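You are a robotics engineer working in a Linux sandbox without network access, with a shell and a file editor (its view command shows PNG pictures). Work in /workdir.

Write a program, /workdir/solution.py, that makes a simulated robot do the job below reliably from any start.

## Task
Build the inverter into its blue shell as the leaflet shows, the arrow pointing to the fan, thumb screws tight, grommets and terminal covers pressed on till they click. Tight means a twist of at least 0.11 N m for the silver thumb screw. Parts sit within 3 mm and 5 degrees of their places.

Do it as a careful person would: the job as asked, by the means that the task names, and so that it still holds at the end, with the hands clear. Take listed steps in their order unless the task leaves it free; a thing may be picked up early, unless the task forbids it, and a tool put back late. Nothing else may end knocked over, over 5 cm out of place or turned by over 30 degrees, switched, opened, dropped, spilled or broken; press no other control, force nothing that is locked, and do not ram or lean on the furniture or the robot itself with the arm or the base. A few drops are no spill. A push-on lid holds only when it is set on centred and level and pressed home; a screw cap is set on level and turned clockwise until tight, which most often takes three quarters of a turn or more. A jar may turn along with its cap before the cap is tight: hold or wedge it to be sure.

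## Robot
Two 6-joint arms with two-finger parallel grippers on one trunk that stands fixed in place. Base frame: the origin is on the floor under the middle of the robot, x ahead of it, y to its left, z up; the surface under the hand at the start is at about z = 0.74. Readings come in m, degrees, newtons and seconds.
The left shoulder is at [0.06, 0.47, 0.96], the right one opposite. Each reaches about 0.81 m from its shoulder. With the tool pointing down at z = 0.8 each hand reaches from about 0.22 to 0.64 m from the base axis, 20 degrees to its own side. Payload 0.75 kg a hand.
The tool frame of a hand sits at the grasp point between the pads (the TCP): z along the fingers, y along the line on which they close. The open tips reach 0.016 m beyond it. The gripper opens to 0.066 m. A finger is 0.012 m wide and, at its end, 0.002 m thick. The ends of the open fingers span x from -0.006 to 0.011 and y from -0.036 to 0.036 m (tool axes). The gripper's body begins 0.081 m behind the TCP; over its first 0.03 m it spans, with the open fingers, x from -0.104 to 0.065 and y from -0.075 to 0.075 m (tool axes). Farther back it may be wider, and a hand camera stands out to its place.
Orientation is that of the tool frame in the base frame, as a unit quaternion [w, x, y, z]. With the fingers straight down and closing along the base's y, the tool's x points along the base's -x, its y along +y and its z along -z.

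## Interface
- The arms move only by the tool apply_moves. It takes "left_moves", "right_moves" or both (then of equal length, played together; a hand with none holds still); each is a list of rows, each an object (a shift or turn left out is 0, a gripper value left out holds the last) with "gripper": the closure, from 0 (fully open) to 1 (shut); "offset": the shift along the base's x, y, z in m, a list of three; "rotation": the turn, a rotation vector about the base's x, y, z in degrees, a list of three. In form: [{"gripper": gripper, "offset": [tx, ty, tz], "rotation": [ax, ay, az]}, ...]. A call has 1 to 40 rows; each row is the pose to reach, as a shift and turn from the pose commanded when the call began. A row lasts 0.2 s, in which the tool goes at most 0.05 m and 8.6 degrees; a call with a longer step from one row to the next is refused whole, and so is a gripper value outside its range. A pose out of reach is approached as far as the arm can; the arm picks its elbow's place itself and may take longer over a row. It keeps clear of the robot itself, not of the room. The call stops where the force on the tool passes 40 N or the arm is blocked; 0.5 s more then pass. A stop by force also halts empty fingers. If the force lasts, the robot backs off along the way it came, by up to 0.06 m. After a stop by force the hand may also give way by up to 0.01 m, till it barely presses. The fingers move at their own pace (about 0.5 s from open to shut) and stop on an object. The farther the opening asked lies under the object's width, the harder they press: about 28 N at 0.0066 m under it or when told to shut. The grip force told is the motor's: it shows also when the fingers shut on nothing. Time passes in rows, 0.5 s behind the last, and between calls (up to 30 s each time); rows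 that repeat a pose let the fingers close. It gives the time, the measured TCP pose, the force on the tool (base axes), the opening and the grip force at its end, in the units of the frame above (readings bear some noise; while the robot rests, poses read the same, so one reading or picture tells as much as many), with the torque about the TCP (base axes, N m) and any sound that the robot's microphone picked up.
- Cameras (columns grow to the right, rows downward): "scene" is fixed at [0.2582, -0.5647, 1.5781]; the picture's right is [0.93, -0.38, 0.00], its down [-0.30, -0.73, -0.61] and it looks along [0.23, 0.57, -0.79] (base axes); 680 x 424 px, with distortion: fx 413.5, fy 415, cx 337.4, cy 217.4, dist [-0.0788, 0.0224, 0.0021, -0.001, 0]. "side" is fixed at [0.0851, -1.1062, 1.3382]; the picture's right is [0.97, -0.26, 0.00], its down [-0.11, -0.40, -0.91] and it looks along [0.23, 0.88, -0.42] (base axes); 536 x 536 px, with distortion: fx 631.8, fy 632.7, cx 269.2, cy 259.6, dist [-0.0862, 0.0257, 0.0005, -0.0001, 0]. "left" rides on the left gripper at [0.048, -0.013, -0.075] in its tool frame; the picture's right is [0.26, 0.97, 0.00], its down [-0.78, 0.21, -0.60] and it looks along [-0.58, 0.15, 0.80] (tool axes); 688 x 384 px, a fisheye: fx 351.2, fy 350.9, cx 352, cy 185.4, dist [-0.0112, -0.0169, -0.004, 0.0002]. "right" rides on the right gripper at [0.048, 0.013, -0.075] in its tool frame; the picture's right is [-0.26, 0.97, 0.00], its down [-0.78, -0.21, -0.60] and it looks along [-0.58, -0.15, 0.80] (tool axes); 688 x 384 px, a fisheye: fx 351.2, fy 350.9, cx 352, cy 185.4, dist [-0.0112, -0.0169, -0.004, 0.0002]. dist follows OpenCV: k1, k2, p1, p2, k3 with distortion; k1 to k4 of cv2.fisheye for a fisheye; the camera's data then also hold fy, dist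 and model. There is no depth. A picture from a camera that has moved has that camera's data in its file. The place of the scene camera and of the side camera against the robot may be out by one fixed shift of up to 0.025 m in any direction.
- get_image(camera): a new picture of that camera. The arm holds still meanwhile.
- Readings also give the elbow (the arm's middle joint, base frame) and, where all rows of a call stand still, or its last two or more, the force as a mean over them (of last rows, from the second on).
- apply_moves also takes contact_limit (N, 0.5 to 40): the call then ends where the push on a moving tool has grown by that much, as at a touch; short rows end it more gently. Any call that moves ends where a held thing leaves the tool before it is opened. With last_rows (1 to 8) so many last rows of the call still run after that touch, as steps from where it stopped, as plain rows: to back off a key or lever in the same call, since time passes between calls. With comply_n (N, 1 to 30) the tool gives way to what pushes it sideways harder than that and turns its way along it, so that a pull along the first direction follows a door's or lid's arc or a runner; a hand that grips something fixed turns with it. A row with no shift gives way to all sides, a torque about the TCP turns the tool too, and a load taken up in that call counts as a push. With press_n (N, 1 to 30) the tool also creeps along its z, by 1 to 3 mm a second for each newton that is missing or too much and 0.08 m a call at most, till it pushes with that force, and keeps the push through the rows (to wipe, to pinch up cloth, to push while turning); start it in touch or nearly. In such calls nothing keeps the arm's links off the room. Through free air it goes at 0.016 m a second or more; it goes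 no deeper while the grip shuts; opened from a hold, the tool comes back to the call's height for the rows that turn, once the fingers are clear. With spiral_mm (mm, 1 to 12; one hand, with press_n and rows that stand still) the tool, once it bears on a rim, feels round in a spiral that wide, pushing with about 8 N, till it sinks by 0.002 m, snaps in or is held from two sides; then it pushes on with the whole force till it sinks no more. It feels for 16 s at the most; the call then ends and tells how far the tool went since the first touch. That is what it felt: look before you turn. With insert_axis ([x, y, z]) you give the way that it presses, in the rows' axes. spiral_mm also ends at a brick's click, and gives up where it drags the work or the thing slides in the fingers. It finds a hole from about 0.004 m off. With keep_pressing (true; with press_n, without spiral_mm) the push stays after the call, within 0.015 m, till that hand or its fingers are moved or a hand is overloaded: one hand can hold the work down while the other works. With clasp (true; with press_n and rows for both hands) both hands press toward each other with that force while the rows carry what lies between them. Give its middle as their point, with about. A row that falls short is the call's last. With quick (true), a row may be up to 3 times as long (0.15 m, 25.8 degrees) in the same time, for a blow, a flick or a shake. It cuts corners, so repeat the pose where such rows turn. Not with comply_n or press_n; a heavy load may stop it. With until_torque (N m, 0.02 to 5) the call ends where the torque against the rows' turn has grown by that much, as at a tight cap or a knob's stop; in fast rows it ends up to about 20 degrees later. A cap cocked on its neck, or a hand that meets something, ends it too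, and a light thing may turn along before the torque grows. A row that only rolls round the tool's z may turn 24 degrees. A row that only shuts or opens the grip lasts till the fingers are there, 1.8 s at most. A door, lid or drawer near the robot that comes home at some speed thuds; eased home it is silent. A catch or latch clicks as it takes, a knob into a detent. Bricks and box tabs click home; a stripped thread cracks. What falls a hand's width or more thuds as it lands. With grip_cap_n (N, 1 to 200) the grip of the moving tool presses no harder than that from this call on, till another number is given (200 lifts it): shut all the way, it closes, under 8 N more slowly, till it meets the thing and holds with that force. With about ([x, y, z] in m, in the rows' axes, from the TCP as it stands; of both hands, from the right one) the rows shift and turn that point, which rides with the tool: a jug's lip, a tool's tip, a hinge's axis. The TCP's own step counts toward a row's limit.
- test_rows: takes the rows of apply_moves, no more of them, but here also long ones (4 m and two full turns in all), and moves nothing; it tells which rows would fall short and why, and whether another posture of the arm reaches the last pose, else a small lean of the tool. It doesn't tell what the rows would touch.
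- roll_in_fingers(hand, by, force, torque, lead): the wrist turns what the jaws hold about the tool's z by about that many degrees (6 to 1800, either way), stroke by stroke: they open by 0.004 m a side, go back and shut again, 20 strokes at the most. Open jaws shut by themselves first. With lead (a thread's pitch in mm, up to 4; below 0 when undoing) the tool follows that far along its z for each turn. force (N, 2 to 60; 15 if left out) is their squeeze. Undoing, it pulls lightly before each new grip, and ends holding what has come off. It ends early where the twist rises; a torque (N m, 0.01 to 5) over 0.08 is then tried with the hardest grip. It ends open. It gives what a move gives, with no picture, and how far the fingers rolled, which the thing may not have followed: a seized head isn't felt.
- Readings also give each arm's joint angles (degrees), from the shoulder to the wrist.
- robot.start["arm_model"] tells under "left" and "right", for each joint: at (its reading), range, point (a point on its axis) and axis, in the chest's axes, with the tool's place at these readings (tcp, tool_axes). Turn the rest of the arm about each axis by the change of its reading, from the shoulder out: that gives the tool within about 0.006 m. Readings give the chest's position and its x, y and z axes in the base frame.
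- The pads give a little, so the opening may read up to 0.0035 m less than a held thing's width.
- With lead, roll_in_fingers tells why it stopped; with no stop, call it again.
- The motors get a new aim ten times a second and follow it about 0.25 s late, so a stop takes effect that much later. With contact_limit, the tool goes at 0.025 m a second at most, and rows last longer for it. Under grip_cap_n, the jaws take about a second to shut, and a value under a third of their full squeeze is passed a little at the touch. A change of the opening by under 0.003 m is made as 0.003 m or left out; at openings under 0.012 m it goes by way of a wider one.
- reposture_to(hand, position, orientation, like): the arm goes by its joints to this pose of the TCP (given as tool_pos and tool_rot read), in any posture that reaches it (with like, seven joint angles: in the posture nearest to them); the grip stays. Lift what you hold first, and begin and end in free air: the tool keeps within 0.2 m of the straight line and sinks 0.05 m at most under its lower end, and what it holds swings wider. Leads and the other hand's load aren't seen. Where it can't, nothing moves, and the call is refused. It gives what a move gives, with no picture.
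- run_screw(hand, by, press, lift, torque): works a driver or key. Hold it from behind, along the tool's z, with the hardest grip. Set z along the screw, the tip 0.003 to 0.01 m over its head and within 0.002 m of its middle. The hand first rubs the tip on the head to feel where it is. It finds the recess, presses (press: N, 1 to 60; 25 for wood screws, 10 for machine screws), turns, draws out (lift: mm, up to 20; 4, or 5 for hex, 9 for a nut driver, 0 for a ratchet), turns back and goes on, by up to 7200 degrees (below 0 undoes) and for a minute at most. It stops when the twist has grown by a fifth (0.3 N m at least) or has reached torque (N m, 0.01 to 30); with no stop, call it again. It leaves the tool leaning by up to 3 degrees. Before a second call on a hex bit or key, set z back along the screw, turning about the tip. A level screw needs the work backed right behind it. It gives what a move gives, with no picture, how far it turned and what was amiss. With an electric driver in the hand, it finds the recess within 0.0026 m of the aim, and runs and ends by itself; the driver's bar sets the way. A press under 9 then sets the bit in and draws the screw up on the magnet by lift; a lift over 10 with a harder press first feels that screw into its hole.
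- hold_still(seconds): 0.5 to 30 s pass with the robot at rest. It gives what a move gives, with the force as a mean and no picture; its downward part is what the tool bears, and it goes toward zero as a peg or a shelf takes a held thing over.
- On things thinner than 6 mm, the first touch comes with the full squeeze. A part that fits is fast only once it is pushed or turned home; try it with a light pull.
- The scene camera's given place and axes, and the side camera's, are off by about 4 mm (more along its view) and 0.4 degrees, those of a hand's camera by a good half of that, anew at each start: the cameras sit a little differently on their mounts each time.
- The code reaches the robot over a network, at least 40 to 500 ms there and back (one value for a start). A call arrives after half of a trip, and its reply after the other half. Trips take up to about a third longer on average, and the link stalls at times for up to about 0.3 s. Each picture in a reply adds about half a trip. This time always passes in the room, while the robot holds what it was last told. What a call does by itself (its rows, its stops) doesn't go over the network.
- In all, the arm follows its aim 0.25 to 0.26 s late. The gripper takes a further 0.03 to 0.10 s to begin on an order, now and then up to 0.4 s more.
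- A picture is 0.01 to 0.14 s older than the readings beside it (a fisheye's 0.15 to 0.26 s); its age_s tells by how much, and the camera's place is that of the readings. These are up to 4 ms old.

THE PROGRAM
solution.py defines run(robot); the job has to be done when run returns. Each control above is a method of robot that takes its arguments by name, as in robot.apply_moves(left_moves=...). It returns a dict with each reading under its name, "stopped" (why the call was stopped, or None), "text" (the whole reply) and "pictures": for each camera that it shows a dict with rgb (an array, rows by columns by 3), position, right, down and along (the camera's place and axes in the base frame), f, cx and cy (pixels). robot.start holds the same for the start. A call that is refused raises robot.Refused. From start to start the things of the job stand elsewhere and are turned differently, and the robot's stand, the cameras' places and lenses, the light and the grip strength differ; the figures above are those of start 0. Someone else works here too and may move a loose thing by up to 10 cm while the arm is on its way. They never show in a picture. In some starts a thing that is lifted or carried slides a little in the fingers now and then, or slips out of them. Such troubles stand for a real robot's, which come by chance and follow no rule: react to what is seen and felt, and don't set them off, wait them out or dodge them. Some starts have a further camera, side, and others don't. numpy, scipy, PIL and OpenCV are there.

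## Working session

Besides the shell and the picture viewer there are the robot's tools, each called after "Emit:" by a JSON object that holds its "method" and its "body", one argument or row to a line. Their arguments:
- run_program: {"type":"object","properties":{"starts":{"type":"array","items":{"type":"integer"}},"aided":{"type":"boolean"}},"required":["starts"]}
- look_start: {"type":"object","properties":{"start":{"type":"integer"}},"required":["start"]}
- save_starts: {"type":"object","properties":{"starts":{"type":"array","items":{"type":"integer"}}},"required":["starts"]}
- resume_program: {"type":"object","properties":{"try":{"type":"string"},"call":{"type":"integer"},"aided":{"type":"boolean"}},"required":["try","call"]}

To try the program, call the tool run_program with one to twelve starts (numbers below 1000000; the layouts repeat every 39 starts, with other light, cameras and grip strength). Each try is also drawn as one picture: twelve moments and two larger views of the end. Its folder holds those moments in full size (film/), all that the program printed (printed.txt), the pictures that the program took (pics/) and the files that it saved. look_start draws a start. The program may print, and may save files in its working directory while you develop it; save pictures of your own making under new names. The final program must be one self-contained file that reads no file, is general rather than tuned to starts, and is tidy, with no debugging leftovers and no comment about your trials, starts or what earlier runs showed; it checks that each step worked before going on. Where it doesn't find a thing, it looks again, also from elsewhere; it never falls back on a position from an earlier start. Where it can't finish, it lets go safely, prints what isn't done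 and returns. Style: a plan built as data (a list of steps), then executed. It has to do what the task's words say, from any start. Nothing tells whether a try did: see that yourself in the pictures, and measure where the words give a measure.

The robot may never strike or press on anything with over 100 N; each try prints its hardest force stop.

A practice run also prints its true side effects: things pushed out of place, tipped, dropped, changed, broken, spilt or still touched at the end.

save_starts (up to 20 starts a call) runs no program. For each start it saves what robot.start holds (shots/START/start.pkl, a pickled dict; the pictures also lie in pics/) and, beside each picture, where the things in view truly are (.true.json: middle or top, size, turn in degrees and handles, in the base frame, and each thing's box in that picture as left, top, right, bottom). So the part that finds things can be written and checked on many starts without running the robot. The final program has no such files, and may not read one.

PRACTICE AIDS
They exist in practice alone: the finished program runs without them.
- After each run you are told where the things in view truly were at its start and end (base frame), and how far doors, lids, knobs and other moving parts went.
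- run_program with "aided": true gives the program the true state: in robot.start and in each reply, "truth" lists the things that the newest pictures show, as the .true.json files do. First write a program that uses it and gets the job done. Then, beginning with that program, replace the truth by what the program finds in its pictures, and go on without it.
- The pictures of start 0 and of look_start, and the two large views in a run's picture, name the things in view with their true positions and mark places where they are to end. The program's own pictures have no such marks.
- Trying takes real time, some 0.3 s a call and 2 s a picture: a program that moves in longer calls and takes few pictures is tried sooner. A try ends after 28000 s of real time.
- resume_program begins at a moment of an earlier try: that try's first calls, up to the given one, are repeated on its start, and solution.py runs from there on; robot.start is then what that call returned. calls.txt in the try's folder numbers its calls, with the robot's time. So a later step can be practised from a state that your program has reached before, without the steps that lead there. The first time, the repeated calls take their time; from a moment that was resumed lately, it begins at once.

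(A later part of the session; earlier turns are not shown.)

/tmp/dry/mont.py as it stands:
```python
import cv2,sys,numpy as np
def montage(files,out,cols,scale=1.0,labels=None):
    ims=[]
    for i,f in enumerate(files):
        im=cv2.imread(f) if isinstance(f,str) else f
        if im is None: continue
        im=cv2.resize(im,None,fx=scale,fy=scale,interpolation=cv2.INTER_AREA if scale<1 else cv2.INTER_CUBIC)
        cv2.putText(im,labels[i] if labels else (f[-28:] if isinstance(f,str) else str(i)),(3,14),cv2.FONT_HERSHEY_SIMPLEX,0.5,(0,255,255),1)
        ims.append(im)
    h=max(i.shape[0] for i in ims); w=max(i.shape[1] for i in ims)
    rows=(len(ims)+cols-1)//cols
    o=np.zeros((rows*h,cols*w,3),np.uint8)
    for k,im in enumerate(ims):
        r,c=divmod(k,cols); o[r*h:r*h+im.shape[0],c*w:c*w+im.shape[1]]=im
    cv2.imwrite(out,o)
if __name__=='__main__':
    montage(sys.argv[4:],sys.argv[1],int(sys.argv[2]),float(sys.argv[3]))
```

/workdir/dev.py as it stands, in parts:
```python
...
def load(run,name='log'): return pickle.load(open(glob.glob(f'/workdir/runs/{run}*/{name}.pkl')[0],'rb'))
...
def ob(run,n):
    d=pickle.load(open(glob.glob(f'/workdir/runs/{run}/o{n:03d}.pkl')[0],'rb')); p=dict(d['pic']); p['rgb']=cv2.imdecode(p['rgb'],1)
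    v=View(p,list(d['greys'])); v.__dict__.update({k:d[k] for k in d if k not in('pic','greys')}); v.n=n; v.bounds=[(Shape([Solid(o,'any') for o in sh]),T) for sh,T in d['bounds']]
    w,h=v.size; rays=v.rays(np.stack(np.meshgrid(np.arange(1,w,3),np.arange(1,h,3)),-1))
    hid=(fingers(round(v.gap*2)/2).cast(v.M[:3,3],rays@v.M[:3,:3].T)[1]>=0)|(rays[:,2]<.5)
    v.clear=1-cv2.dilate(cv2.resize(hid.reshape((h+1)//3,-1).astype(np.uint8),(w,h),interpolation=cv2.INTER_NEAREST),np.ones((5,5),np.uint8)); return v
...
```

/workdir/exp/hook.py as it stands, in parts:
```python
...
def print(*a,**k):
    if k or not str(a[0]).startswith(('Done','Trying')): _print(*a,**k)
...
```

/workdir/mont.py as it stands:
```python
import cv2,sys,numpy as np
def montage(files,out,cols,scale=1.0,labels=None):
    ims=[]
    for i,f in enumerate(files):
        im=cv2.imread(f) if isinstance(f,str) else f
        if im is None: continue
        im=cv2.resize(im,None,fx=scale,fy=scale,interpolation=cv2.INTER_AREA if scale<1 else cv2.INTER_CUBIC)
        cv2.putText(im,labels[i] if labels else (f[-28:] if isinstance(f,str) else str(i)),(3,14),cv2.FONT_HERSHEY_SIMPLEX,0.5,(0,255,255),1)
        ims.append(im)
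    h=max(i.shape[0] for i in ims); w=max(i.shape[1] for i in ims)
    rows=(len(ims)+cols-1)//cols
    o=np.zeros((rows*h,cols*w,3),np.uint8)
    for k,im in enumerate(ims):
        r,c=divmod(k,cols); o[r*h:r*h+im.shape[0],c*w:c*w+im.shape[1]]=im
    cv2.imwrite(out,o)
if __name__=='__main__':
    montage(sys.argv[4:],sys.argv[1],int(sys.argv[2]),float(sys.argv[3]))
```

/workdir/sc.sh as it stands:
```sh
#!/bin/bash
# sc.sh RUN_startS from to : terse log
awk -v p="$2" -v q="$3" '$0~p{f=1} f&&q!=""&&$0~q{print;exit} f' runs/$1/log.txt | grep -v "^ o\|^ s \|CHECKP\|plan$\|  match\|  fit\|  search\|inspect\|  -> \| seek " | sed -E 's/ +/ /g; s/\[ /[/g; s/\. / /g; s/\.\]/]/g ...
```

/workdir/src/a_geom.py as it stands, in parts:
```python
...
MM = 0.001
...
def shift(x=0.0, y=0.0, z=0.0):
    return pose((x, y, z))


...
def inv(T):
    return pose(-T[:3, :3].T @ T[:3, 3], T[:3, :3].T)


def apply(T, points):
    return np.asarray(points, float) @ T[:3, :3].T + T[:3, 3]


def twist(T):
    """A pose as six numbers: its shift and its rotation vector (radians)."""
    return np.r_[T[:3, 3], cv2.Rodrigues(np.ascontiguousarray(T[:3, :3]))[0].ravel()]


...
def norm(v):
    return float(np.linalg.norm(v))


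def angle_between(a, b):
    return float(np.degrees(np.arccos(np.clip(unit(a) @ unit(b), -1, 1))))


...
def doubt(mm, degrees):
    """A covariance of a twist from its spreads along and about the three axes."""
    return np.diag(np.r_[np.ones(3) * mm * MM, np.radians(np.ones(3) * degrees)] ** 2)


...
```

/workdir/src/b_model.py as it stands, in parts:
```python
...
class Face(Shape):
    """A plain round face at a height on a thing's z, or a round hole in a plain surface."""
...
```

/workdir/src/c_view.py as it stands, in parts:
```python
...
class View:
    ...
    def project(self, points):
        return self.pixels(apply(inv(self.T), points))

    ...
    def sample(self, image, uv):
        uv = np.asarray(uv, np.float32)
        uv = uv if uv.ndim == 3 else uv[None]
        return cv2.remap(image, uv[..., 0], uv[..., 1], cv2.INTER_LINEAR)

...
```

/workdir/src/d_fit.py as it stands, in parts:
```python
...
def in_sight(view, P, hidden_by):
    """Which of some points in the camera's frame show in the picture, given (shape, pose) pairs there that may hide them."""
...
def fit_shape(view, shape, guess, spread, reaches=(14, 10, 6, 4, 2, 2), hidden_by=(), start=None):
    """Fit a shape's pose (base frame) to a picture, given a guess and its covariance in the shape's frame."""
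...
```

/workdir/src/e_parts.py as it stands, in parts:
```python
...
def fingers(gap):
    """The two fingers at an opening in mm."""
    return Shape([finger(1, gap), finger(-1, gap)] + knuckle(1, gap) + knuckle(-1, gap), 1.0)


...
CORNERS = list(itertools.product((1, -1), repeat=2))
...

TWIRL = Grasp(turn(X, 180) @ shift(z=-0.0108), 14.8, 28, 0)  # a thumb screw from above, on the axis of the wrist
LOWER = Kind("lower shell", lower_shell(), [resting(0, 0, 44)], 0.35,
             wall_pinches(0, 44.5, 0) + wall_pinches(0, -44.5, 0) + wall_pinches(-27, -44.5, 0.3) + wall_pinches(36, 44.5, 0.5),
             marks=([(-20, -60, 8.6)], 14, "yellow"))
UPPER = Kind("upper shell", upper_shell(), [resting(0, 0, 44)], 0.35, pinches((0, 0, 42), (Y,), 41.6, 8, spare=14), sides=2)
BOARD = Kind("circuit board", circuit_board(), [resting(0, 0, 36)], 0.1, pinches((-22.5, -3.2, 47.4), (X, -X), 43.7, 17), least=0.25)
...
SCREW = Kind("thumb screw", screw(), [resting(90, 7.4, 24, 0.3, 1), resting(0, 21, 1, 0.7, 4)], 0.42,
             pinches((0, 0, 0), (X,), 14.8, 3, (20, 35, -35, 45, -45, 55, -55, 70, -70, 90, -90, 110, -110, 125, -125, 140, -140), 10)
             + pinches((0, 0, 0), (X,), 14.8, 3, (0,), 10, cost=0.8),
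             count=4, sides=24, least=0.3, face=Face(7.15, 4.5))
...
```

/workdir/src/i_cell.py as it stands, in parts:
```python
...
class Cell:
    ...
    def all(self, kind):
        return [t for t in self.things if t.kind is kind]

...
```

View /workdir/v/see.png

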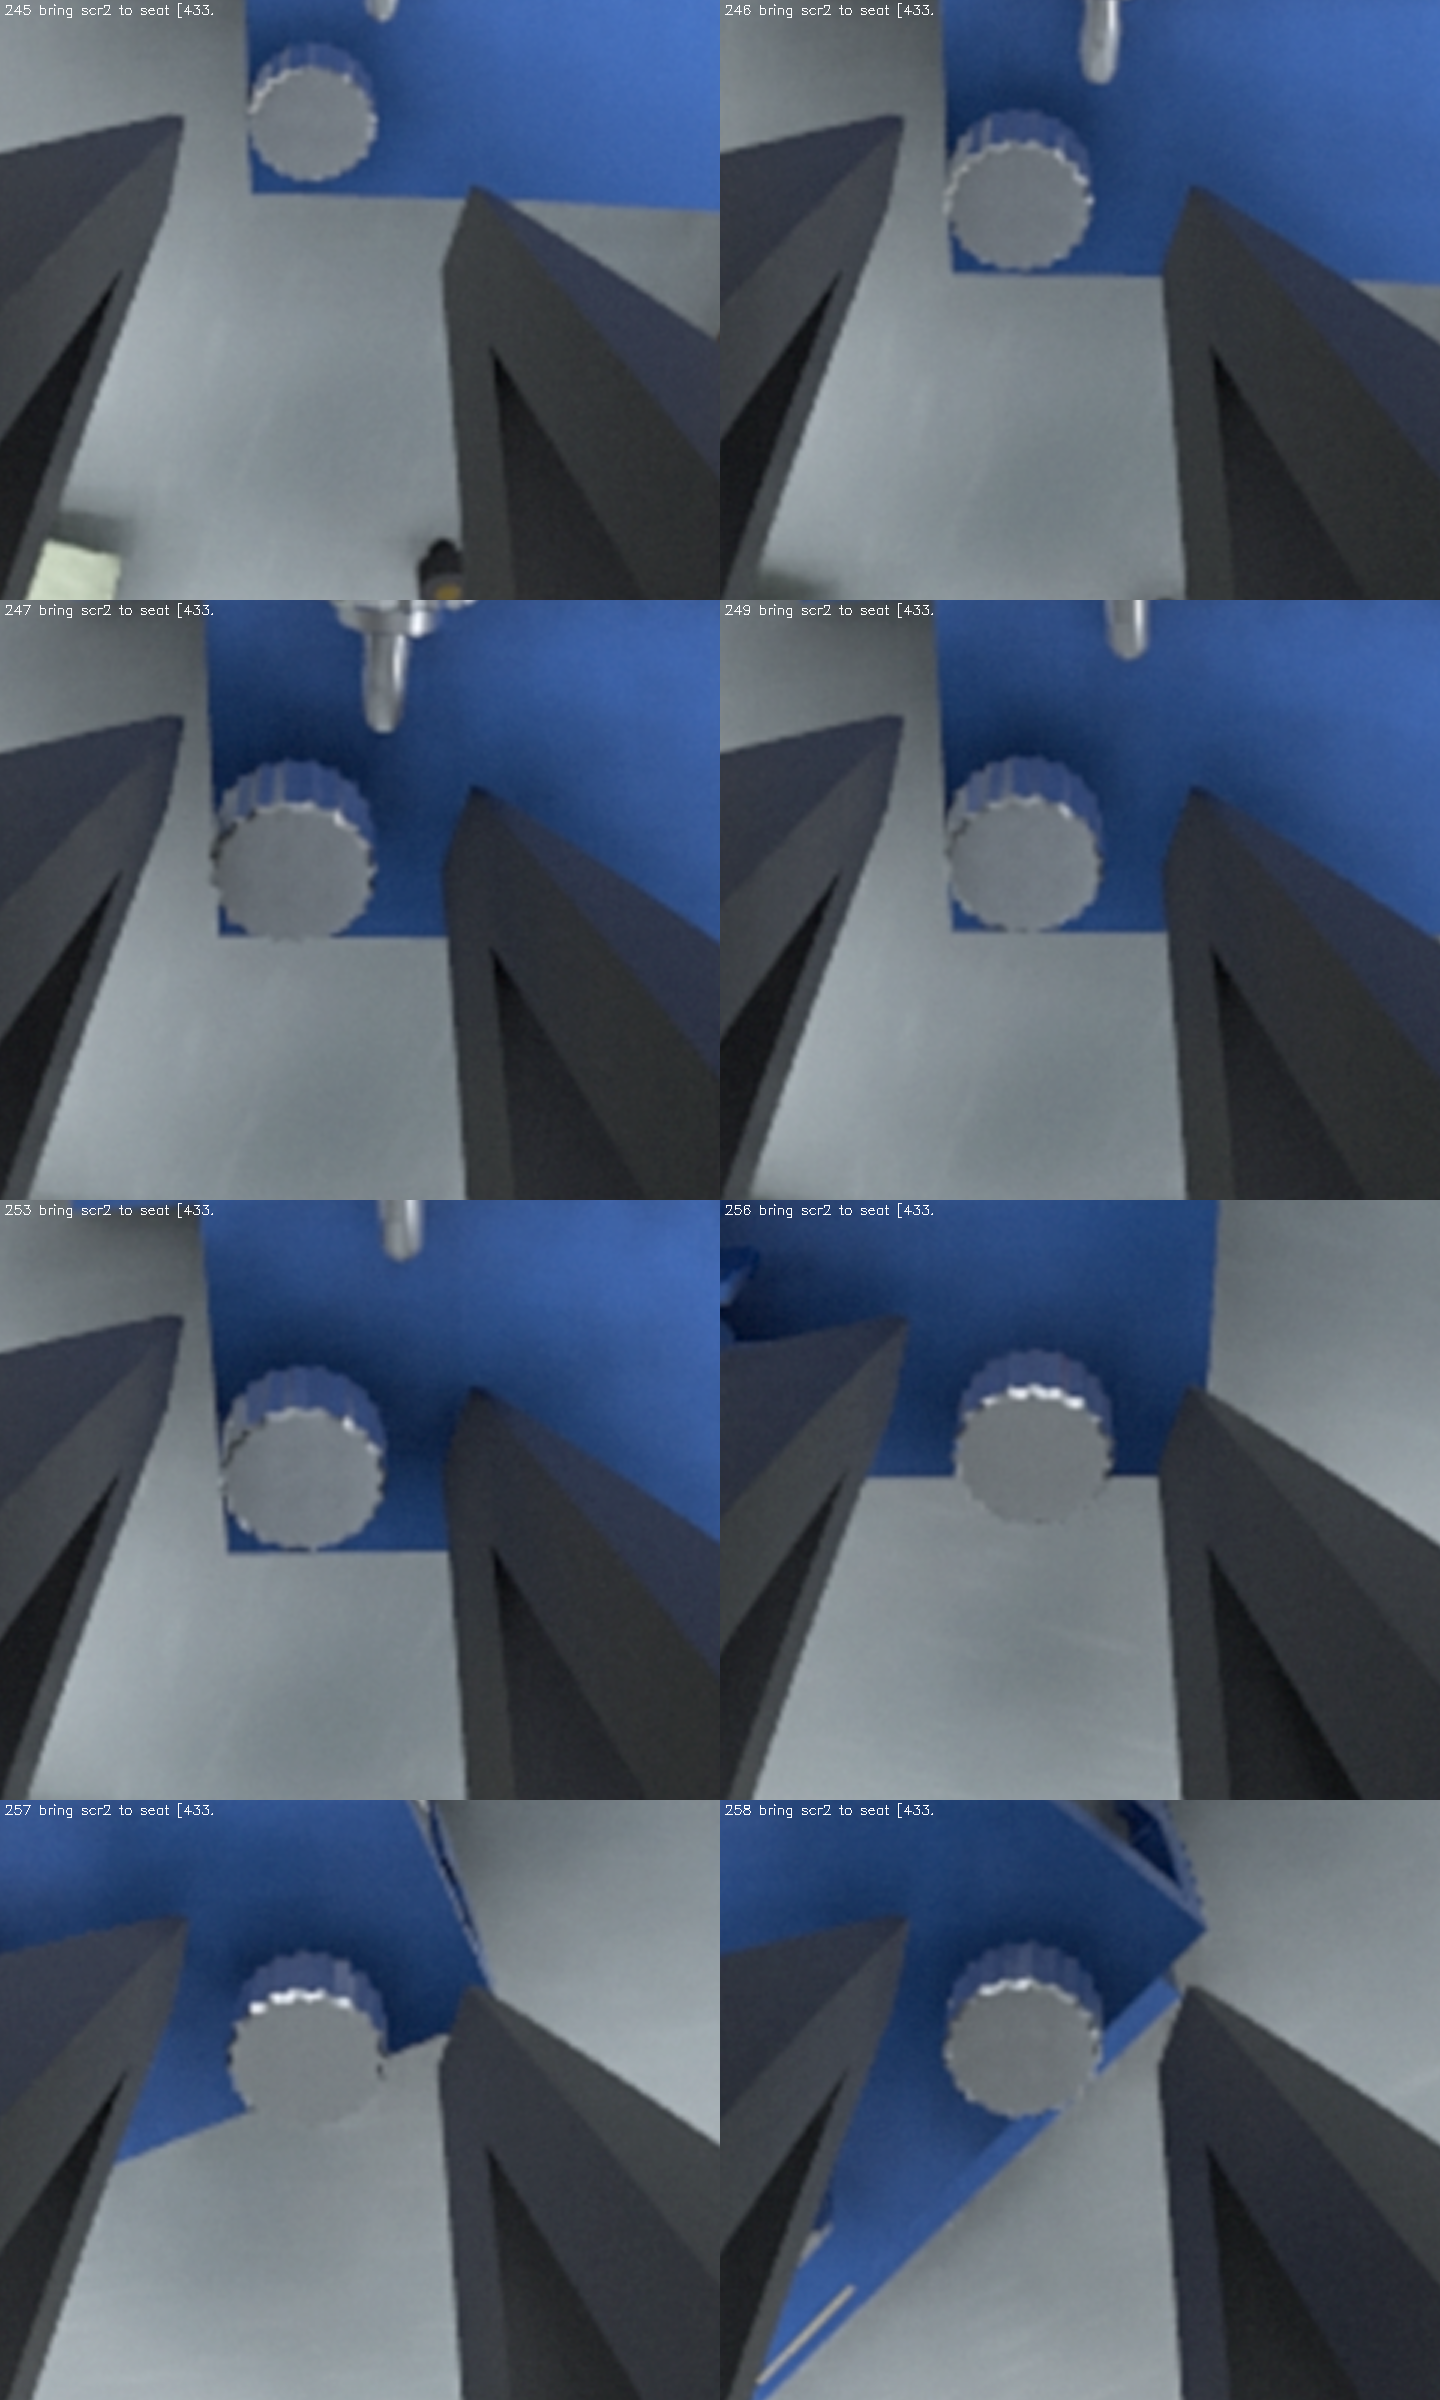

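```bash
cd /workdir && grep -n "UPPER_SEAT =" src/*.py; sed -n 1,40p dev.py; ls runs | tr '\n' ' '; grep -n "class Chart" -A32 src/j_find.py
```

```text
src/m_stance.py:6:UPPER_SEAT = shift(z=0.03)
import os; os.environ["OMP_NUM_THREADS"]=os.environ["OPENBLAS_NUM_THREADS"]="1"
import pickle,glob,json,os,sys,time
for _f in sorted(glob.glob('/workdir/src/*.py')): exec(compile(open(_f).read(),_f,'exec'))
from mont import montage
np.set_printoptions(linewidth=200,precision=2,suppress=True)
def load(run,name='log'): return pickle.load(open(glob.glob(f'/workdir/runs/{run}*/{name}.pkl')[0],'rb'))
def overlay(view,items,scale=2,crop=None,gamma=0.75):
    im=(255*(view.rgb[:,:,::-1]/255.)**gamma).astype(np.uint8)
    im=cv2.resize(im,None,fx=scale,fy=scale,interpolation=cv2.INTER_CUBIC)
    cols=[(0,0,255),(0,255,0),(255,0,255),(0,255,255),(255,255,0)]
    for k,(shape,T) in enumerate(items):
        Tc=inv(view.T)@T
        idx=shape.outline(inv(Tc)[:3,3]); P=apply(Tc,shape.samples[idx,:3]); uv=view.pixels(P[P[:,2]>.01])
        for u,v in (uv+.5)*scale-.5:
            if -5<u<1e4 and -5<v<1e4: cv2.circle(im,(int(round(u)),int(round(v))),0 if scale<2.5 else 1,cols[k%5],-1)
    if crop is not None:
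        x0,y0,x1,y1=[int(c*scale) for c in crop]; im=im[y0:y1,x0:x1]
    return np.ascontiguousarray(im)
def crop_at(v,p,half=50,scale=3,items=()):
    u,w=np.clip(v.project(np.array(p)).astype(int),half,v.size-half)
    return overlay(v,items,scale,(u-half,w-half,u+half,w+half))
def rect(v,F,o,ax,ay,x,y,res=5,gamma=.6,step=10):
    xs=np.arange(x[0],x[1],1/res); ys=np.arange(y[1],y[0],-1/res); P=np.array(o)+xs[None,:,None]*np.array(ax)+ys[:,None,None]*np.array(ay)
    uv=v.project(apply(F,P*MM)).astype(np.float32); im=cv2.remap(v.rgb[:,:,::-1].copy(),uv[...,0],uv[...,1],cv2.INTER_CUBIC); im=(255*(im/255.)**gamma).astype(np.uint8)
    for a in range(-400,400,step):
        for b in range(-400,400,step):
            if x[0]<a<x[1] and y[0]<b<y[1]: cv2.circle(im,(int((a-x[0])*res),int((y[1]-b)*res)),1,(0,255,255),-1)
        if x[0]<a<x[1]: cv2.putText(im,str(a),(int((a-x[0])*res)-10,im.shape[0]-4),0,.35,(0,255,0),1)
        if y[0]<a<y[1]: cv2.putText(im,str(a),(1,int((y[1]-a)*res)+4),0,.35,(0,255,0),1)
    return im
def tune(make,params,obs,fixed=(),rounds=(4,3,2,2),prior=1.0,verbose=True):
    """obs: list of dict(view,T,spread[,guess,extra]); joint fit of the dims and each pose (Schur)"""
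    P=dict(params); names=[k for k in P if k not in fixed]; P0=dict(P)
    for o in obs: o.setdefault('guess',o['T'].copy())
    for reach in rounds:
        H=np.eye(len(names))/prior**2/25; b=np.array([P0[k]-P[k] for k in names])/prior**2/25; cov=[]
        sh=make(**P); S=sh.samples; D=[]
        for k in names:
            s2=make(**{**P,k:P[k]+0.01}); d=np.zeros((len(S),3))
            for si,(a,c) in enumerate(zip(sh.solids,s2.solids)):
003_start0 004_start0 005_start0 006_start0 006_start1 006_start2 007_start15 007_start22 007_start8 008_start15 008_start8 009_start16 009_start8 010_start0 010_start15 010_start8 011_start27 011_start9 012_start19 012_start21 012_start28 013_start19 014_start12 014_start27 014_start30 014_start9 015_start27 016_start27 017_start27 018_start27 019_start27 020_start27 021_start27 022_start27 023_start27 024_start27 025_start27 026_start27 027_start0 027_start1 027_start10 027_start14 027_start16 027_start17 027_start19 027_start29 027_start30 027_start37 027_start4 027_start7 028_start3 028_start9 029_start3 029_start9 030_start27 030_start3 030_start9 031_start3 032_start2 032_start27 032_start3 032_start6 032_start9 033_start9 035_start0 035_start1 035_start12 035_start2 035_start21 035_start3 035_start6 035_start8 035_start9 036_start2 037_start2 9:class Chart:
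10-    """A grid on a level of the base frame, onto which pictures are laid as if seen from above."""
11-
12-    def __init__(self, centre, half, step):
13-        self.step = step
14-        x, y = (c + step * np.arange(-round(h / step), round(h / step) + 1) for c, h in zip(centre, np.ones(2) * half))
15-        self.points = np.stack([*np.meshgrid(x, y, indexing="ij"), np.full((len(x), len(y)), centre[2])], -1).astype(np.float32)
16-
17-    def cells(self, points):
18-        return (points[..., :2] - self.points[0, 0, :2]) / self.step
19-
20-    def lay(self, view, hidden=(), rim=3 * MM):
21-        """Where the grid falls in a picture, and what each cell is worth: less from afar, nothing where a `hidden` shape covers or shades it."""
22-        eye = view.T[:3, 3]
23-        uv = view.project(self.points)
24-        height = eye[2] - self.points[0, 0, 2]
25-        covered = np.zeros(uv.shape[:2], np.uint8)
26-        for shape, T in hidden:
27-            for solid in shape.solids:
28-                corners = apply(T, solid.corners)
29-                rays = np.vstack([corners, corners * (1, 1, 0) + TABLE * Z]) - eye
30-                shadow = self.cells(eye - rays * height / np.minimum(rays[:, 2:], -0.03))
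31-                cv2.fillConvexPoly(covered, cv2.convexHull(shadow[:, ::-1].round().astype(np.int32)), 1)
32-        covered = cv2.dilate(covered, np.ones((2 * round(rim / self.step) + 1,) * 2))
33-        worth = view.sample(view.clear, uv) * (1 - covered) * (height ** 2 / ((self.points - eye) ** 2).sum(axis=-1)) ** 2
34-        return uv, np.float32(worth)
35-
36-    def blur(self, image, width):
37-        return cv2.GaussianBlur(image, (0, 0), width / self.step)
38-
39-    def share(self, views, paint, hidden=()):
40-        """How much of each cell has a paint, over all pictures."""
41-        total = weight = np.float32(0)
```

```bash
cd /workdir && grep -n -A22 "^def ob" dev.py && cat > /tmp/b1.py <<'E'
from dev import *
from scipy.ndimage import gaussian_filter
HOLE=Face(2.6,0,hole=True)
def bore_offset(view,T):
    steps=np.arange(-20,21)*0.2*MM
    grid=np.stack(np.meshgrid(steps,steps,indexing='ij'),-1)
    eye=apply(inv(T),view.T[:3,3])
    def within(radius,depth,centres=0): return np.clip(0.5+(radius*MM-np.linalg.norm(grid-depth*MM*eye[:2]/eye[2]-centres,axis=-1))/(0.2*MM),0,1)
    centres=grid[5:-5,5:-5].reshape(-1,1,1,2)
    window=within(2.6,0)*within(2.6,2)
    brass=window*(within(4.27,DEPTH,centres)-within(2.0,DEPTH,centres))
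    blur=1.0*norm(eye)/view.f[0]/(0.2*MM)
    layers=gaussian_filter(np.stack(np.broadcast_arrays(brass,window,within(2.6,0),1.0),1),(0,0,blur,blur)).reshape(len(brass),4,-1)
    seen=view.sample(view.colour,view.project(apply(T,np.dstack([grid,0*grid[...,0]]))))
    red=seen[...,0].ravel()
    fit=np.linalg.solve(layers@layers.transpose(0,2,1)+1e-3*np.eye(4),(layers@red)[...,None])
    miss=((fit*layers).sum(axis=1)-red).std(axis=1)+(fit[:,0,0]<0)
    k=miss.argmin()
    return centres[k,0,0],fit[k,:,0],miss[k]/red.std(),seen,(fit[k]*layers[k]).sum(axis=0).reshape(41,41)
DEPTH=2.0
ims=[]
for run in sys.argv[1:]:
    for f in sorted(glob.glob(f'runs/{run}/o*.pkl')):
        d=pickle.load(open(f,'rb')); th=dict(d['things'][::-1])
        if 'upper shell' not in th or d['load'] is not None and d['things'][d['load']][0]=='upper shell': continue
        L,U=th['lower shell'],th['upper shell']
        if norm((inv(L)@U)[:3,3]-(0,0,.03))>.006: continue
        v=None
        for a,b in CORNERS:
            T=L@shift(a*.101,b*.0375,.0609); eye=apply(inv(T),d['T'][:3,3])
            if norm(eye)>.2 or angle_between(eye,Z)>32: continue
            v=v or ob(run,int(f[-7:-4]))
            P=apply(inv(v.T)@T,HOLE.rim*2); cam=inv(v.T)
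            if not in_sight(v,P,[(fingers(round(d['gap'])),cam@d['tool'])]+[(SCREW.shape,cam@X_) for n,X_ in d['things'] if n=='thumb screw']).all(): continue
            fit=fit_shape(v,HOLE,T,doubt([2.5,2.5,.01],.01),(10,6,4,2,2))
            if fit.cover<.6: continue
            c,k,m,seen,model=bore_offset(v,fit.T)
            print(run[4:],f[-7:-4],a,b,f'd{norm(eye)*1e3:.0f} a{angle_between(eye,Z):.0f} cov{fit.cover:.2f} hole',twist(inv(T)@fit.T)[:2]*1e3,'bore',c*1e3,f'b{k[0]:.2f} m{m:.2f}')
            im=np.vstack([np.clip(seen[...,::-1]*170,0,255),np.clip(np.dstack([model]*3)*170,0,255)]).astype(np.uint8); im=cv2.resize(im,None,fx=2,fy=2); cv2.putText(im,f'{run[9:]}:{f[-7:-4]}',(1,10),0,.35,(255,255,255),1); ims.append(im)
ims=ims[::max(1,len(ims)//50)]
ims+=[ims[0]*0]*(-len(ims)%17); cv2.imwrite('v/see.png',np.vstack([np.hstack(ims[i:i+17]) for i in range(0,len(ims),17)]))
E
PYTHONPATH=$PYTHONPATH:. python /tmp/b1.py 035_start{0,1,12,2,21,3,6,8,9} 037_start2 > /tmp/b1.txt; wc -l /tmp/b1.txt; awk '{k=$1" "$3" "$4; if(n[k]++<2)print}' /tmp/b1.txt
```

```text
67:def obs(run,n):
68-    d=pickle.load(open(glob.glob(f'/workdir/runs/{run}/o{n:03d}.pkl')[0],'rb')); p=dict(d['pic']); p['rgb']=cv2.imdecode(p['rgb'],1)
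69-    v=View(p); v.T=d['T']; v.things=d['things']; v.gap=d['gap']; v.M=d['M']; v.side=d['side']; v.load=d['load']; v.note=d.get('note'); v.tool=d.get('tool'); v.n=n
70-    w,h=v.size; rays=v.rays(np.stack(np.meshgrid(np.arange(1,w,3),np.arange(1,h,3)),-1))
71-    hid=(fingers(round(v.gap*2)/2).cast(v.M[:3,3],rays@v.M[:3,:3].T)[1]>=0)|(rays[:,2]<.5)
72-    v.clear=1-cv2.dilate(cv2.resize(hid.reshape((h+1)//3,-1).astype(np.uint8),(w,h),interpolation=cv2.INTER_NEAREST),np.ones((5,5),np.uint8)); return v
73-def all_obs(run): return [obs(run,int(f[-7:-4])) for f in sorted(glob.glob(f'/workdir/runs/{run}*/o???.pkl'))]
74-def poses(v,k): return [T for n,T in v.things if n==k]
75-def survey_log(s,run='027'):
76-    d=pickle.load(open(f'/workdir/runs/{run}_start{s}/log.pkl','rb'))
77-    for l in d['log']: l['pic']=dict(l['pic'],rgb=cv2.imdecode(l['pic']['rgb'],1))
78-    for k,p in d['start']['pictures'].items(): p['rgb']=cv2.imdecode(p['rgb'],1)
79-    return d
80-def replay(s,run='027'):
81-    d=survey_log(s,run)
82-    class R: start=d['start']
83-    cell=Cell(R); [a.sight_fingers(d['start']['pictures'][a.side]) for a in cell.arms]; shots=[]
84-    for l in d['log'][1:]:
85-        a=cell.arms[l['side']=='right']; a.read(l['reply']); v=a.take(l['pic']); v.arm,v.reply=a,l['reply']; shots.append(v)
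86-    tr={(t['name'],tuple(t['centre'])):t for l in d['log'] for t in l['truth']}
87-    return cell,shots,list(tr.values())
88-
89-def calibrated(s):
--
94:def ob(run,n):
95-    d=pickle.load(open(glob.glob(f'/workdir/runs/{run}/o{n:03d}.pkl')[0],'rb')); p=dict(d['pic']); p['rgb']=cv2.imdecode(p['rgb'],1)
96-    v=View(p,list(d['greys'])); v.__dict__.update({k:d[k] for k in d if k not in('pic','greys')}); v.n=n; v.bounds=[(Shape([Solid(o,'any') for o in sh]),T) for sh,T in d['bounds']]
97-    w,h=v.size; rays=v.rays(np.stack(np.meshgrid(np.arange(1,w,3),np.arange(1,h,3)),-1))
98-    hid=(fingers(round(v.gap*2)/2).cast(v.M[:3,3],rays@v.M[:3,:3].T)[1]>=0)|(rays[:,2]<.5)
99-    v.clear=1-cv2.dilate(cv2.resize(hid.reshape((h+1)//3,-1).astype(np.uint8),(w,h),interpolation=cv2.INTER_NEAREST),np.ones((5,5),np.uint8)); return v
100-def drawn(v,scale=1.0,bare=False):
101-    im=cv2.resize((255*(v.rgb[:,:,::-1]/255.)**.75).astype(np.uint8),None,fx=scale,fy=scale,interpolation=cv2.INTER_CUBIC)
102-    for k in [] if bare else v.fits+v.missed:
103-        n,T=v.things[k]; shape=KINDS[n].shape; col=(0,0,255) if k in v.missed else (0,255,255) if k==v.load else (0,255,0)
104-        Tc=inv(v.T)@T; P=apply(Tc,shape.samples[shape.outline(inv(Tc)[:3,3]),:3]); uv=((v.pixels(P[P[:,2]>.01])+.5)*scale).astype(int)
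105-        uv=uv[(uv>=0).all(1)&(uv<im.shape[1::-1]).all(1)]; im[uv[:,1],uv[:,0]]=col
106-    return im
213 /tmp/b1.txt
start0 152 1 1 d165 a31 cov1.00 hole [ 1.15 -1.07] bore [-1.   1.4] b0.38 m0.23
start0 198 1 -1 d150 a18 cov1.00 hole [ 0.05 -1.33] bore [-0.2  1.4] b0.20 m0.19
start0 238 1 1 d190 a14 cov0.92 hole [ 0.44 -0.46] bore [-1.4  0.6] b0.62 m0.36
start0 441 -1 1 d181 a28 cov1.00 hole [ 0.   -0.75] bore [0.6 1. ] b0.27 m0.26
start0 501 -1 1 d148 a21 cov0.93 hole [-0.43 -0.84] bore [0.  0.8] b1.26 m0.34
start1 113 1 1 d157 a32 cov1.00 hole [-0.55  0.77] bore [ 0.8 -0.2] b0.21 m0.12
start1 133 1 -1 d143 a19 cov1.00 hole [ 1.63 -0.07] bore [1.8 0.6] b0.27 m0.30
start1 156 1 1 d191 a13 cov1.00 hole [-0.64  0.27] bore [0.  0.4] b0.34 m0.58
start1 156 1 -1 d189 a10 cov0.68 hole [-1.    0.03] bore [0.4 0.2] b0.93 m0.37
start1 212 -1 1 d157 a27 cov1.00 hole [-0.64 -0.74] bore [ 0.4 -1.4] b0.33 m0.21
start1 329 -1 -1 d199 a9 cov1.00 hole [-0.61 -1.03] bore [1.2 1.2] b0.30 m0.28
start1 330 -1 -1 d114 a28 cov1.00 hole [-1.08 -0.93] bore [0.6 1. ] b0.27 m0.24
start1 432 -1 1 d183 a28 cov1.00 hole [-1.2  -0.81] bore [1.4 1. ] b0.95 m0.31
start12 241 -1 1 d148 a22 cov1.00 hole [2.18 0.87] bore [-2.4 -0.6] b0.39 m0.28
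start12 257 1 1 d191 a15 cov1.00 hole [ 2.39 -0.24] bore [-2.   0.4] b1.43 m0.23
start12 258 1 -1 d199 a20 cov1.00 hole [ 1.97 -0.  ] bore [-2.  0.] b0.31 m0.32
start12 310 -1 1 d198 a10 cov1.00 hole [ 2.32 -0.44] bore [-2.  1.] b1.20 m0.27
start2 185 1 -1 d140 a17 cov1.00 hole [0.67 0.05] bore [-0.8  0.6] b0.10 m0.32
start2 191 1 1 d197 a13 cov0.72 hole [0.77 0.2 ] bore [-0.2  0. ] b0.39 m0.40
start2 191 1 -1 d196 a11 cov0.68 hole [ 1.35 -0.27] bore [-2.4  0.2] b0.25 m0.98
start2 193 1 1 d197 a8 cov1.00 hole [ 0.65 -0.64] bore [-0.2 -0.2] b0.59 m0.34
start2 207 -1 -1 d192 a13 cov1.00 hole [ 0.79 -0.72] bore [-1.2  1. ] b0.95 m0.37
start2 212 -1 -1 d196 a29 cov1.00 hole [ 0.57 -0.6 ] bore [-0.2  0.6] b0.32 m0.14
start3 473 1 -1 d185 a2 cov1.00 hole [-0.93  0.42] bore [ 1.2 -0.6] b0.36 m0.21
start3 482 -1 -1 d197 a19 cov1.00 hole [-0.76 -0.26] bore [1.4 0.4] b0.26 m0.43
start3 491 -1 1 d147 a18 cov1.00 hole [-1.91 -0.04] bore [0.8 0.4] b0.14 m0.32
start3 513 1 -1 d185 a3 cov1.00 hole [-0.87  0.08] bore [0.  0.2] b0.40 m0.28
start3 522 -1 -1 d199 a22 cov0.87 hole [-0.35 -0.51] bore [ 3. -3.] b0.22 m0.23
start3 644 1 1 d145 a19 cov1.00 hole [-0.46  0.19] bore [0. 0.] b0.11 m0.36
start6 097 1 1 d162 a31 cov1.00 hole [-2.11  1.26] bore [ 1.6 -0.6] b0.45 m0.18
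start6 101 1 -1 d136 a21 cov1.00 hole [-2.63  0.66] bore [ 2.4 -0.2] b0.24 m0.24
start6 103 1 1 d137 a28 cov1.00 hole [-2.28  0.75] bore [ 2.2 -0.4] b0.72 m0.30
start6 110 -1 -1 d181 a27 cov1.00 hole [-1.95 -0.64] bore [ 2.  -0.4] b0.85 m0.23
start6 130 1 -1 d200 a10 cov1.00 hole [-2.32  0.53] bore [ 2.  -0.8] b0.83 m0.24
start6 155 -1 -1 d198 a11 cov0.93 hole [-1.89  0.35] bore [ 1.8 -0.6] b1.55 m0.18
start8 602 -1 1 d199 a10 cov0.97 hole [ 2.36 -0.69] bore [-2.2  0.2] b0.70 m0.32
start8 603 -1 1 d110 a28 cov1.00 hole [ 2.61 -0.83] bore [-2.6  0.2] b0.21 m0.41
start8 670 1 -1 d187 a3 cov1.00 hole [2.03 0.19] bore [-2.  0.] b0.95 m0.24
start8 693 1 -1 d186 a5 cov0.93 hole [2.11 0.1 ] bore [-2.  0.] b1.53 m0.29
start8 709 -1 -1 d182 a30 cov1.00 hole [2.21 0.82] bore [-2.2 -1.2] b0.39 m0.21
start8 733 -1 -1 d185 a9 cov0.77 hole [1.52 0.61] bore [-2. -1.] b0.78 m0.27
start8 870 1 1 d176 a26 cov1.00 hole [-1.87 -0.94] bore [1.8 0.8] b0.52 m0.27
start9 326 1 -1 d185 a30 cov1.00 hole [ 0.07 -1.15] bore [0.  1.4] b0.75 m0.34
start9 329 1 1 d197 a19 cov1.00 hole [ 1.22 -0.64] bore [-0.2  1.4] b0.78 m0.38
start9 330 1 -1 d190 a15 cov0.85 hole [ 0.63 -0.55] bore [-0.2  0.6] b0.98 m0.31
start9 339 -1 -1 d188 a7 cov1.00 hole [ 0.02 -1.21] bore [-3. -3.] b0.29 m0.35
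start9 356 -1 1 d147 a21 cov0.97 hole [0.04 0.2 ] bore [-0.4  1. ] b0.48 m0.38
start9 369 1 1 d193 a16 cov0.87 hole [-1.22  0.02] bore [2.  0.4] b1.52 m0.22
start9 379 -1 -1 d189 a10 cov1.00 hole [-2.31 -0.47] bore [2.2 0.4] b0.26 m0.35
start9 385 -1 1 d200 a11 cov0.63 hole [-2.27 -0.88] bore [-1.8  3. ] b0.69 m0.85
start2 266 -1 1 d197 a2 cov0.72 hole [ 1.65 -0.61] bore [-0.2  0.2] b0.98 m0.32
start2 269 -1 1 d191 a18 cov0.75 hole [ 1.84 -0.34] bore [0. 1.] b0.68 m0.28
```

View /workdir/v/see.png

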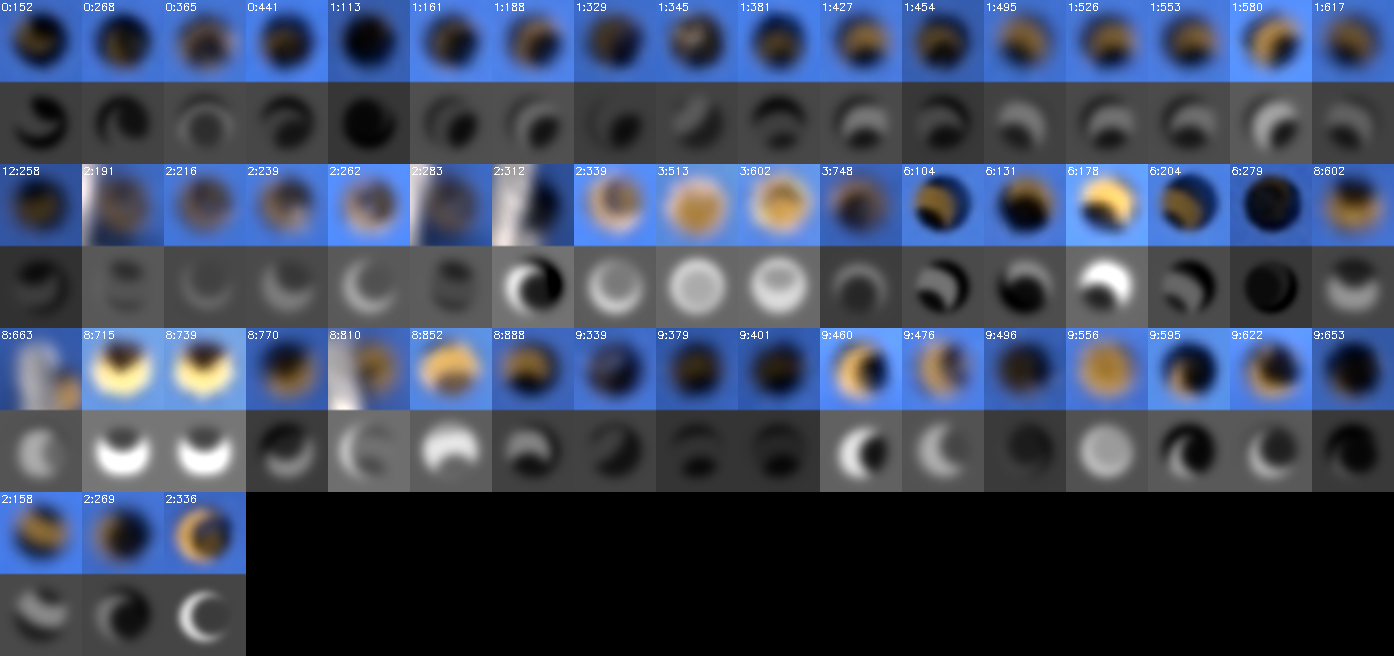

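```bash
cd /workdir && tail -32 /tmp/b1.txt | cut -c1-90; for s in 0 1 12 2 3 6 8 9; do echo "-- $s"; W=130 ./sc.sh 035_start$s 'take up' 'STEP upper' 14 | grep -v "^ shut\|result fan"; done
```

```text
start9 477 -1 1 d98 a9 cov0.97 hole [ 0.02 -0.97] bore [-0.2  1. ] b0.81 m0.31
start9 486 1 1 d192 a15 cov0.97 hole [ 0.67 -1.07] bore [-0.2  1.4] b1.41 m0.20
start9 487 1 -1 d195 a18 cov0.83 hole [ 0.53 -0.46] bore [-0.4  0.8] b1.14 m0.31
start9 496 -1 -1 d189 a10 cov1.00 hole [ 0.29 -0.96] bore [-0.6  0.6] b0.22 m0.42
start9 521 -1 1 d143 a19 cov1.00 hole [ 0.12 -0.89] bore [-0.8  1.6] b0.44 m0.38
start9 546 1 1 d192 a15 cov0.95 hole [ 2.24 -0.36] bore [-0.8  0.6] b1.30 m0.28
start9 547 1 -1 d196 a19 cov0.97 hole [0.96 0.01] bore [-1.   0.2] b1.11 m0.27
start9 556 -1 -1 d184 a3 cov1.00 hole [ 1.09 -0.62] bore [-0.4  0.4] b0.30 m0.23
start9 574 1 1 d196 a17 cov1.00 hole [ 1.51 -0.5 ] bore [-0.6  0.8] b0.70 m0.33
start9 575 1 -1 d191 a16 cov1.00 hole [ 0.64 -0.1 ] bore [-1.   0.2] b0.79 m0.37
start9 584 -1 -1 d189 a9 cov1.00 hole [ 0.51 -0.74] bore [-0.6  0.6] b0.19 m0.28
start9 595 1 -1 d181 a28 cov0.97 hole [ 0.28 -0.66] bore [-0.6  0.6] b0.98 m0.27
start9 598 1 1 d197 a17 cov0.93 hole [ 2.01 -0.58] bore [-0.6  0.8] b0.87 m0.37
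start9 599 1 -1 d193 a17 cov1.00 hole [ 0.95 -0.1 ] bore [-1.4  0.4] b0.66 m0.32
start9 608 -1 -1 d186 a1 cov1.00 hole [ 0.91 -0.55] bore [-1.   0.6] b0.55 m0.19
start9 622 1 1 d192 a15 cov0.78 hole [ 2.53 -0.44] bore [-0.6  0.4] b1.00 m0.36
start9 623 1 -1 d196 a19 cov1.00 hole [ 1.06 -0.01] bore [-1.   0.2] b0.83 m0.40
start9 632 -1 -1 d187 a8 cov1.00 hole [ 0.67 -0.84] bore [-0.6  0.6] b0.38 m0.56
start9 637 -1 -1 d196 a30 cov1.00 hole [ 0.92 -0.66] bore [-1.   0.4] b0.84 m0.24
start9 653 1 -1 d181 a28 cov1.00 hole [0.58 0.1 ] bore [-0.6  0. ] b0.55 m0.22
start9 666 -1 -1 d186 a2 cov1.00 hole [ 1.08 -0.6 ] bore [-1.   0.4] b0.54 m0.22
start2 151 1 1 d137 a4 cov0.95 hole [ 2.13 -0.26] bore [-2.2  1. ] b1.05 m0.26
start2 157 1 1 d197 a11 cov0.93 hole [ 2.21 -0.65] bore [-2.2  1.8] b0.29 m0.52
start2 158 1 -1 d193 a15 cov1.00 hole [ 2.25 -0.43] bore [-2.4  1.2] b0.66 m0.23
start2 222 -1 -1 d192 a13 cov0.98 hole [ 2.38 -0.15] bore [-2.2  0.8] b1.33 m0.22
start2 227 -1 -1 d188 a25 cov1.00 hole [ 2.33 -0.13] bore [-2.2  0.8] b0.51 m0.36
start2 266 -1 1 d197 a2 cov0.72 hole [ 1.65 -0.61] bore [-0.2  0.2] b0.98 m0.32
start2 269 -1 1 d191 a18 cov0.75 hole [ 1.84 -0.34] bore [0. 1.] b0.68 m0.28
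start2 282 -1 -1 d194 a16 cov0.85 hole [ 1.95 -0.32] bore [-0.6  0.4] b1.13 m0.41
start2 287 -1 -1 d189 a24 cov1.00 hole [0.61 0.19] bore [-0.6  0.8] b0.42 m0.21
start2 300 -1 1 d199 a11 cov0.97 hole [-0.42 -1.61] bore [0.4 0.6] b0.74 m0.39
start2 336 -1 1 d136 a10 cov0.90 hole [ 2.02 -0.25] bore [-0.2  0.6] b1.06 m0.41
-- 0
@1039 take up[341 -250 761] y90 t0 right tilt 30
 inhand 41.6 [-0.3 -0.1 0.6 -0.2 0.1 0.1]
@1056 bring up to seat [435.2 72.7 770.2]
 entered 0.029 [0.7 -0.2 28.1 -1 0.1 0 ] F [-0.3 -0.4 -2.9]
 rub 2.0 from 15.2 [1.7 0.4 7.8 0.1 -0.2 0.2] F [-0.1 0.3 1.3]
 sunk True [1.2 -0.1 1 0.1 0 -0.2] F [-6.5 -7.9 -3.1]
 result up True [0.6 -0.3 -0.1 0.2 -0.3 -0.4] TO[0.1 -1 0.6] y-1 t0
STEP upper shell 1105
-- 1
@806 take up[350 -372 761] y157 t0 right tilt 30
 inhand 41.5 [-0.4 0.1 0.7 -0.1 0 0 ]
@823 bring up to seat [405.2 29.1 770 ]
 entered 0.029 [0.6 -0.5 27.2 0.5 0 -0.1] F [-4.8 -4.2 -4.8]
 rub 2.0 from 26.1 [2.8 -1.7 17 0 -0.5 0.4] F [1.9 1.3 0.4]
 rub 3.5 from 2.0 [0.1 0.4 0.7 0.1 0.1 0.1] F [-5.1 -5.7 4.1]
 sunk True [0.4 0.5 1.1 -0.4 0.4 0.2] F [1.8 2.5 -3.3]
 result up True [-0.7 -0.6 0.3 1 0.2 0.8] TO[-0.9 0.4 0.6] y0 t0
STEP upper shell 881
-- 12
@1466 take up[282 -358 761] y101 t0 right tilt 0
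 inhand 41.8 [-0.1 -0.2 0.7 -0.4 0 0.1]
@1483 bring up to seat [376.7 -19.3 770.4]
 entered 0.029 [1 -0.5 28.8 -0.2 -0.2 0 ] F [-5.4 -7.5 -4.7]
 rub 2.0 from 28.3 [0.7 -0.8 22.6 -0.1 -0.2 0.3] F [-0.3 0.3 -2.1]
 rub 3.5 from 2.2 [0.8 -1.2 -1.2 -0.2 -0.2 0.2] F [2.7 2.9 3.3]
 sunk True [-0.8 0.1 1.2 0.3 0.2 -0.7] F [4.2 7.4 -1.8]
 result up True [-1.9 -1.4 0.4 0.8 0.2 0.7] TO[1.9 -0.6 0.6] y-1 t0
STEP upper shell 1532
-- 2
@842 take up[368 -336 761] y92 t0 right tilt 0
 inhand 41.6 [0.3 0.2 0 0.2 -0.1 -0.1]
@858 bring up to seat [426.2 -42.9 770.4]
 entered 0.029 [0.5 0 27.9 0 0.1 0 ] F [3.1 2.9 -3.2]
 rub 2.0 from 26.4 [1.5 -2.7 18.7 -0.5 -0.5 0.2] F [-5.8 -7.8 -3 ]
 rub 3.5 from 3.4 [0.6 -0.7 0.9 -0.2 -0.3 0.6] F [-9.1 -10.3 1.3]
 sunk True [-1.3 0.2 1.2 0 0.2 0.3] F [-0.8 -0.9 -2.2]
 result up True [-2.2 0 0.8 0.5 0.4 0.7] TO[2.6 -1.7 0.6] y0 t0
STEP upper shell 907
-- 3
@2228 take up[362 -423 761] y64 t0 right tilt 15
 inhand 41.4 [0 0.3 -0.6 0.2 0.1 0.1]
@2246 bring up to seat [427.6 -41.1 770.3]
 entered 0.029 [1.4 -0.2 26 -0.8 0.2 -0.3] F [-2.3 -2.8 -4.8]
 rub 2.0 from 14.1 [1.6 1.7 11 0.2 -0.1 -0.2] F [3.4 2.3 2.6]
 rub 3.5 from 7.8 [3.3 0.1 0.2 0 -0.6 0.4] F [9 8.1 6.4]
 sunk True [0.8 0.8 0.3 -0.1 0 0 ] F [-7.7 -8.7 -4.1]
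 result up True [0.5 -1.6 0.4 1.2 0.2 1.3] TO[0 0 0.6] y1 t0
STEP upper shell 2294
-- 6
@548 take up[308 -185 761] y92 t0 right tilt 30
 inhand 41.4 [0.2 -0.1 -0.3 -0.4 0 0.2]
@566 bring up to seat [398.9 100.8 769.6]
 entered 0.029 [1.2 -0.4 23.5 0.2 -0.6 0.2] F [-3.1 -5.7 -3.8]
 sunk True [-1.3 0 0.8 -0.4 -0.3 -0.3] F [7.3 7.9 1.6]
 result up True [-2.5 -0.6 0.6 1.1 -0.1 1.1] TO[-2 -0.1 0.6] y0 t0
STEP upper shell 597
-- 8
@2682 take up[326 -259 761] y68 t0 right tilt 15
 inhand 41.7 [-0.7 0 -4.3 -0.1 0.4 -0.1]
@2700 bring up to seat [440.2 -38.6 770.2]
 entered 0.029 [1.1 -0.8 28.9 -0.2 0 -0.1] F [0.7 1 -2.1]
 rub 2.0 from 14.8 [4.6 -1.7 6.6 -0.2 -0.7 0.2] F [-0.5 -1.6 -0.2]
 sunk True [-0.3 -0.5 1.4 -0.1 0.3 0.1] F [-4 -2.9 -3.5]
 result up True [-0.3 -0.3 0 -0.3 -0.1 0 ] TO[1.2 0.7 0.6] y0 t0
STEP upper shell 2744
-- 9
@1569 take up[306 -334 761] y96 t1 right tilt 0
 inhand 41.6 [1.1 0.5 -1.1 0.4 -0.5 0.1]
@1589 bring up to seat [382.7 -17.7 770.6]
 entered 0.029 [0.8 -0.4 24.2 -1 -0.4 0.2] F [0.2 0.7 -4 ]
 sunk True [-0.2 1.1 0.5 0 0 0.1] F [7.9 10.3 0.8]
 result up True [-0.5 -0.5 0.3 0.7 0.1 1 ] TO[-0.3 -1 0.6] y0 t0
STEP upper shell 1620
```

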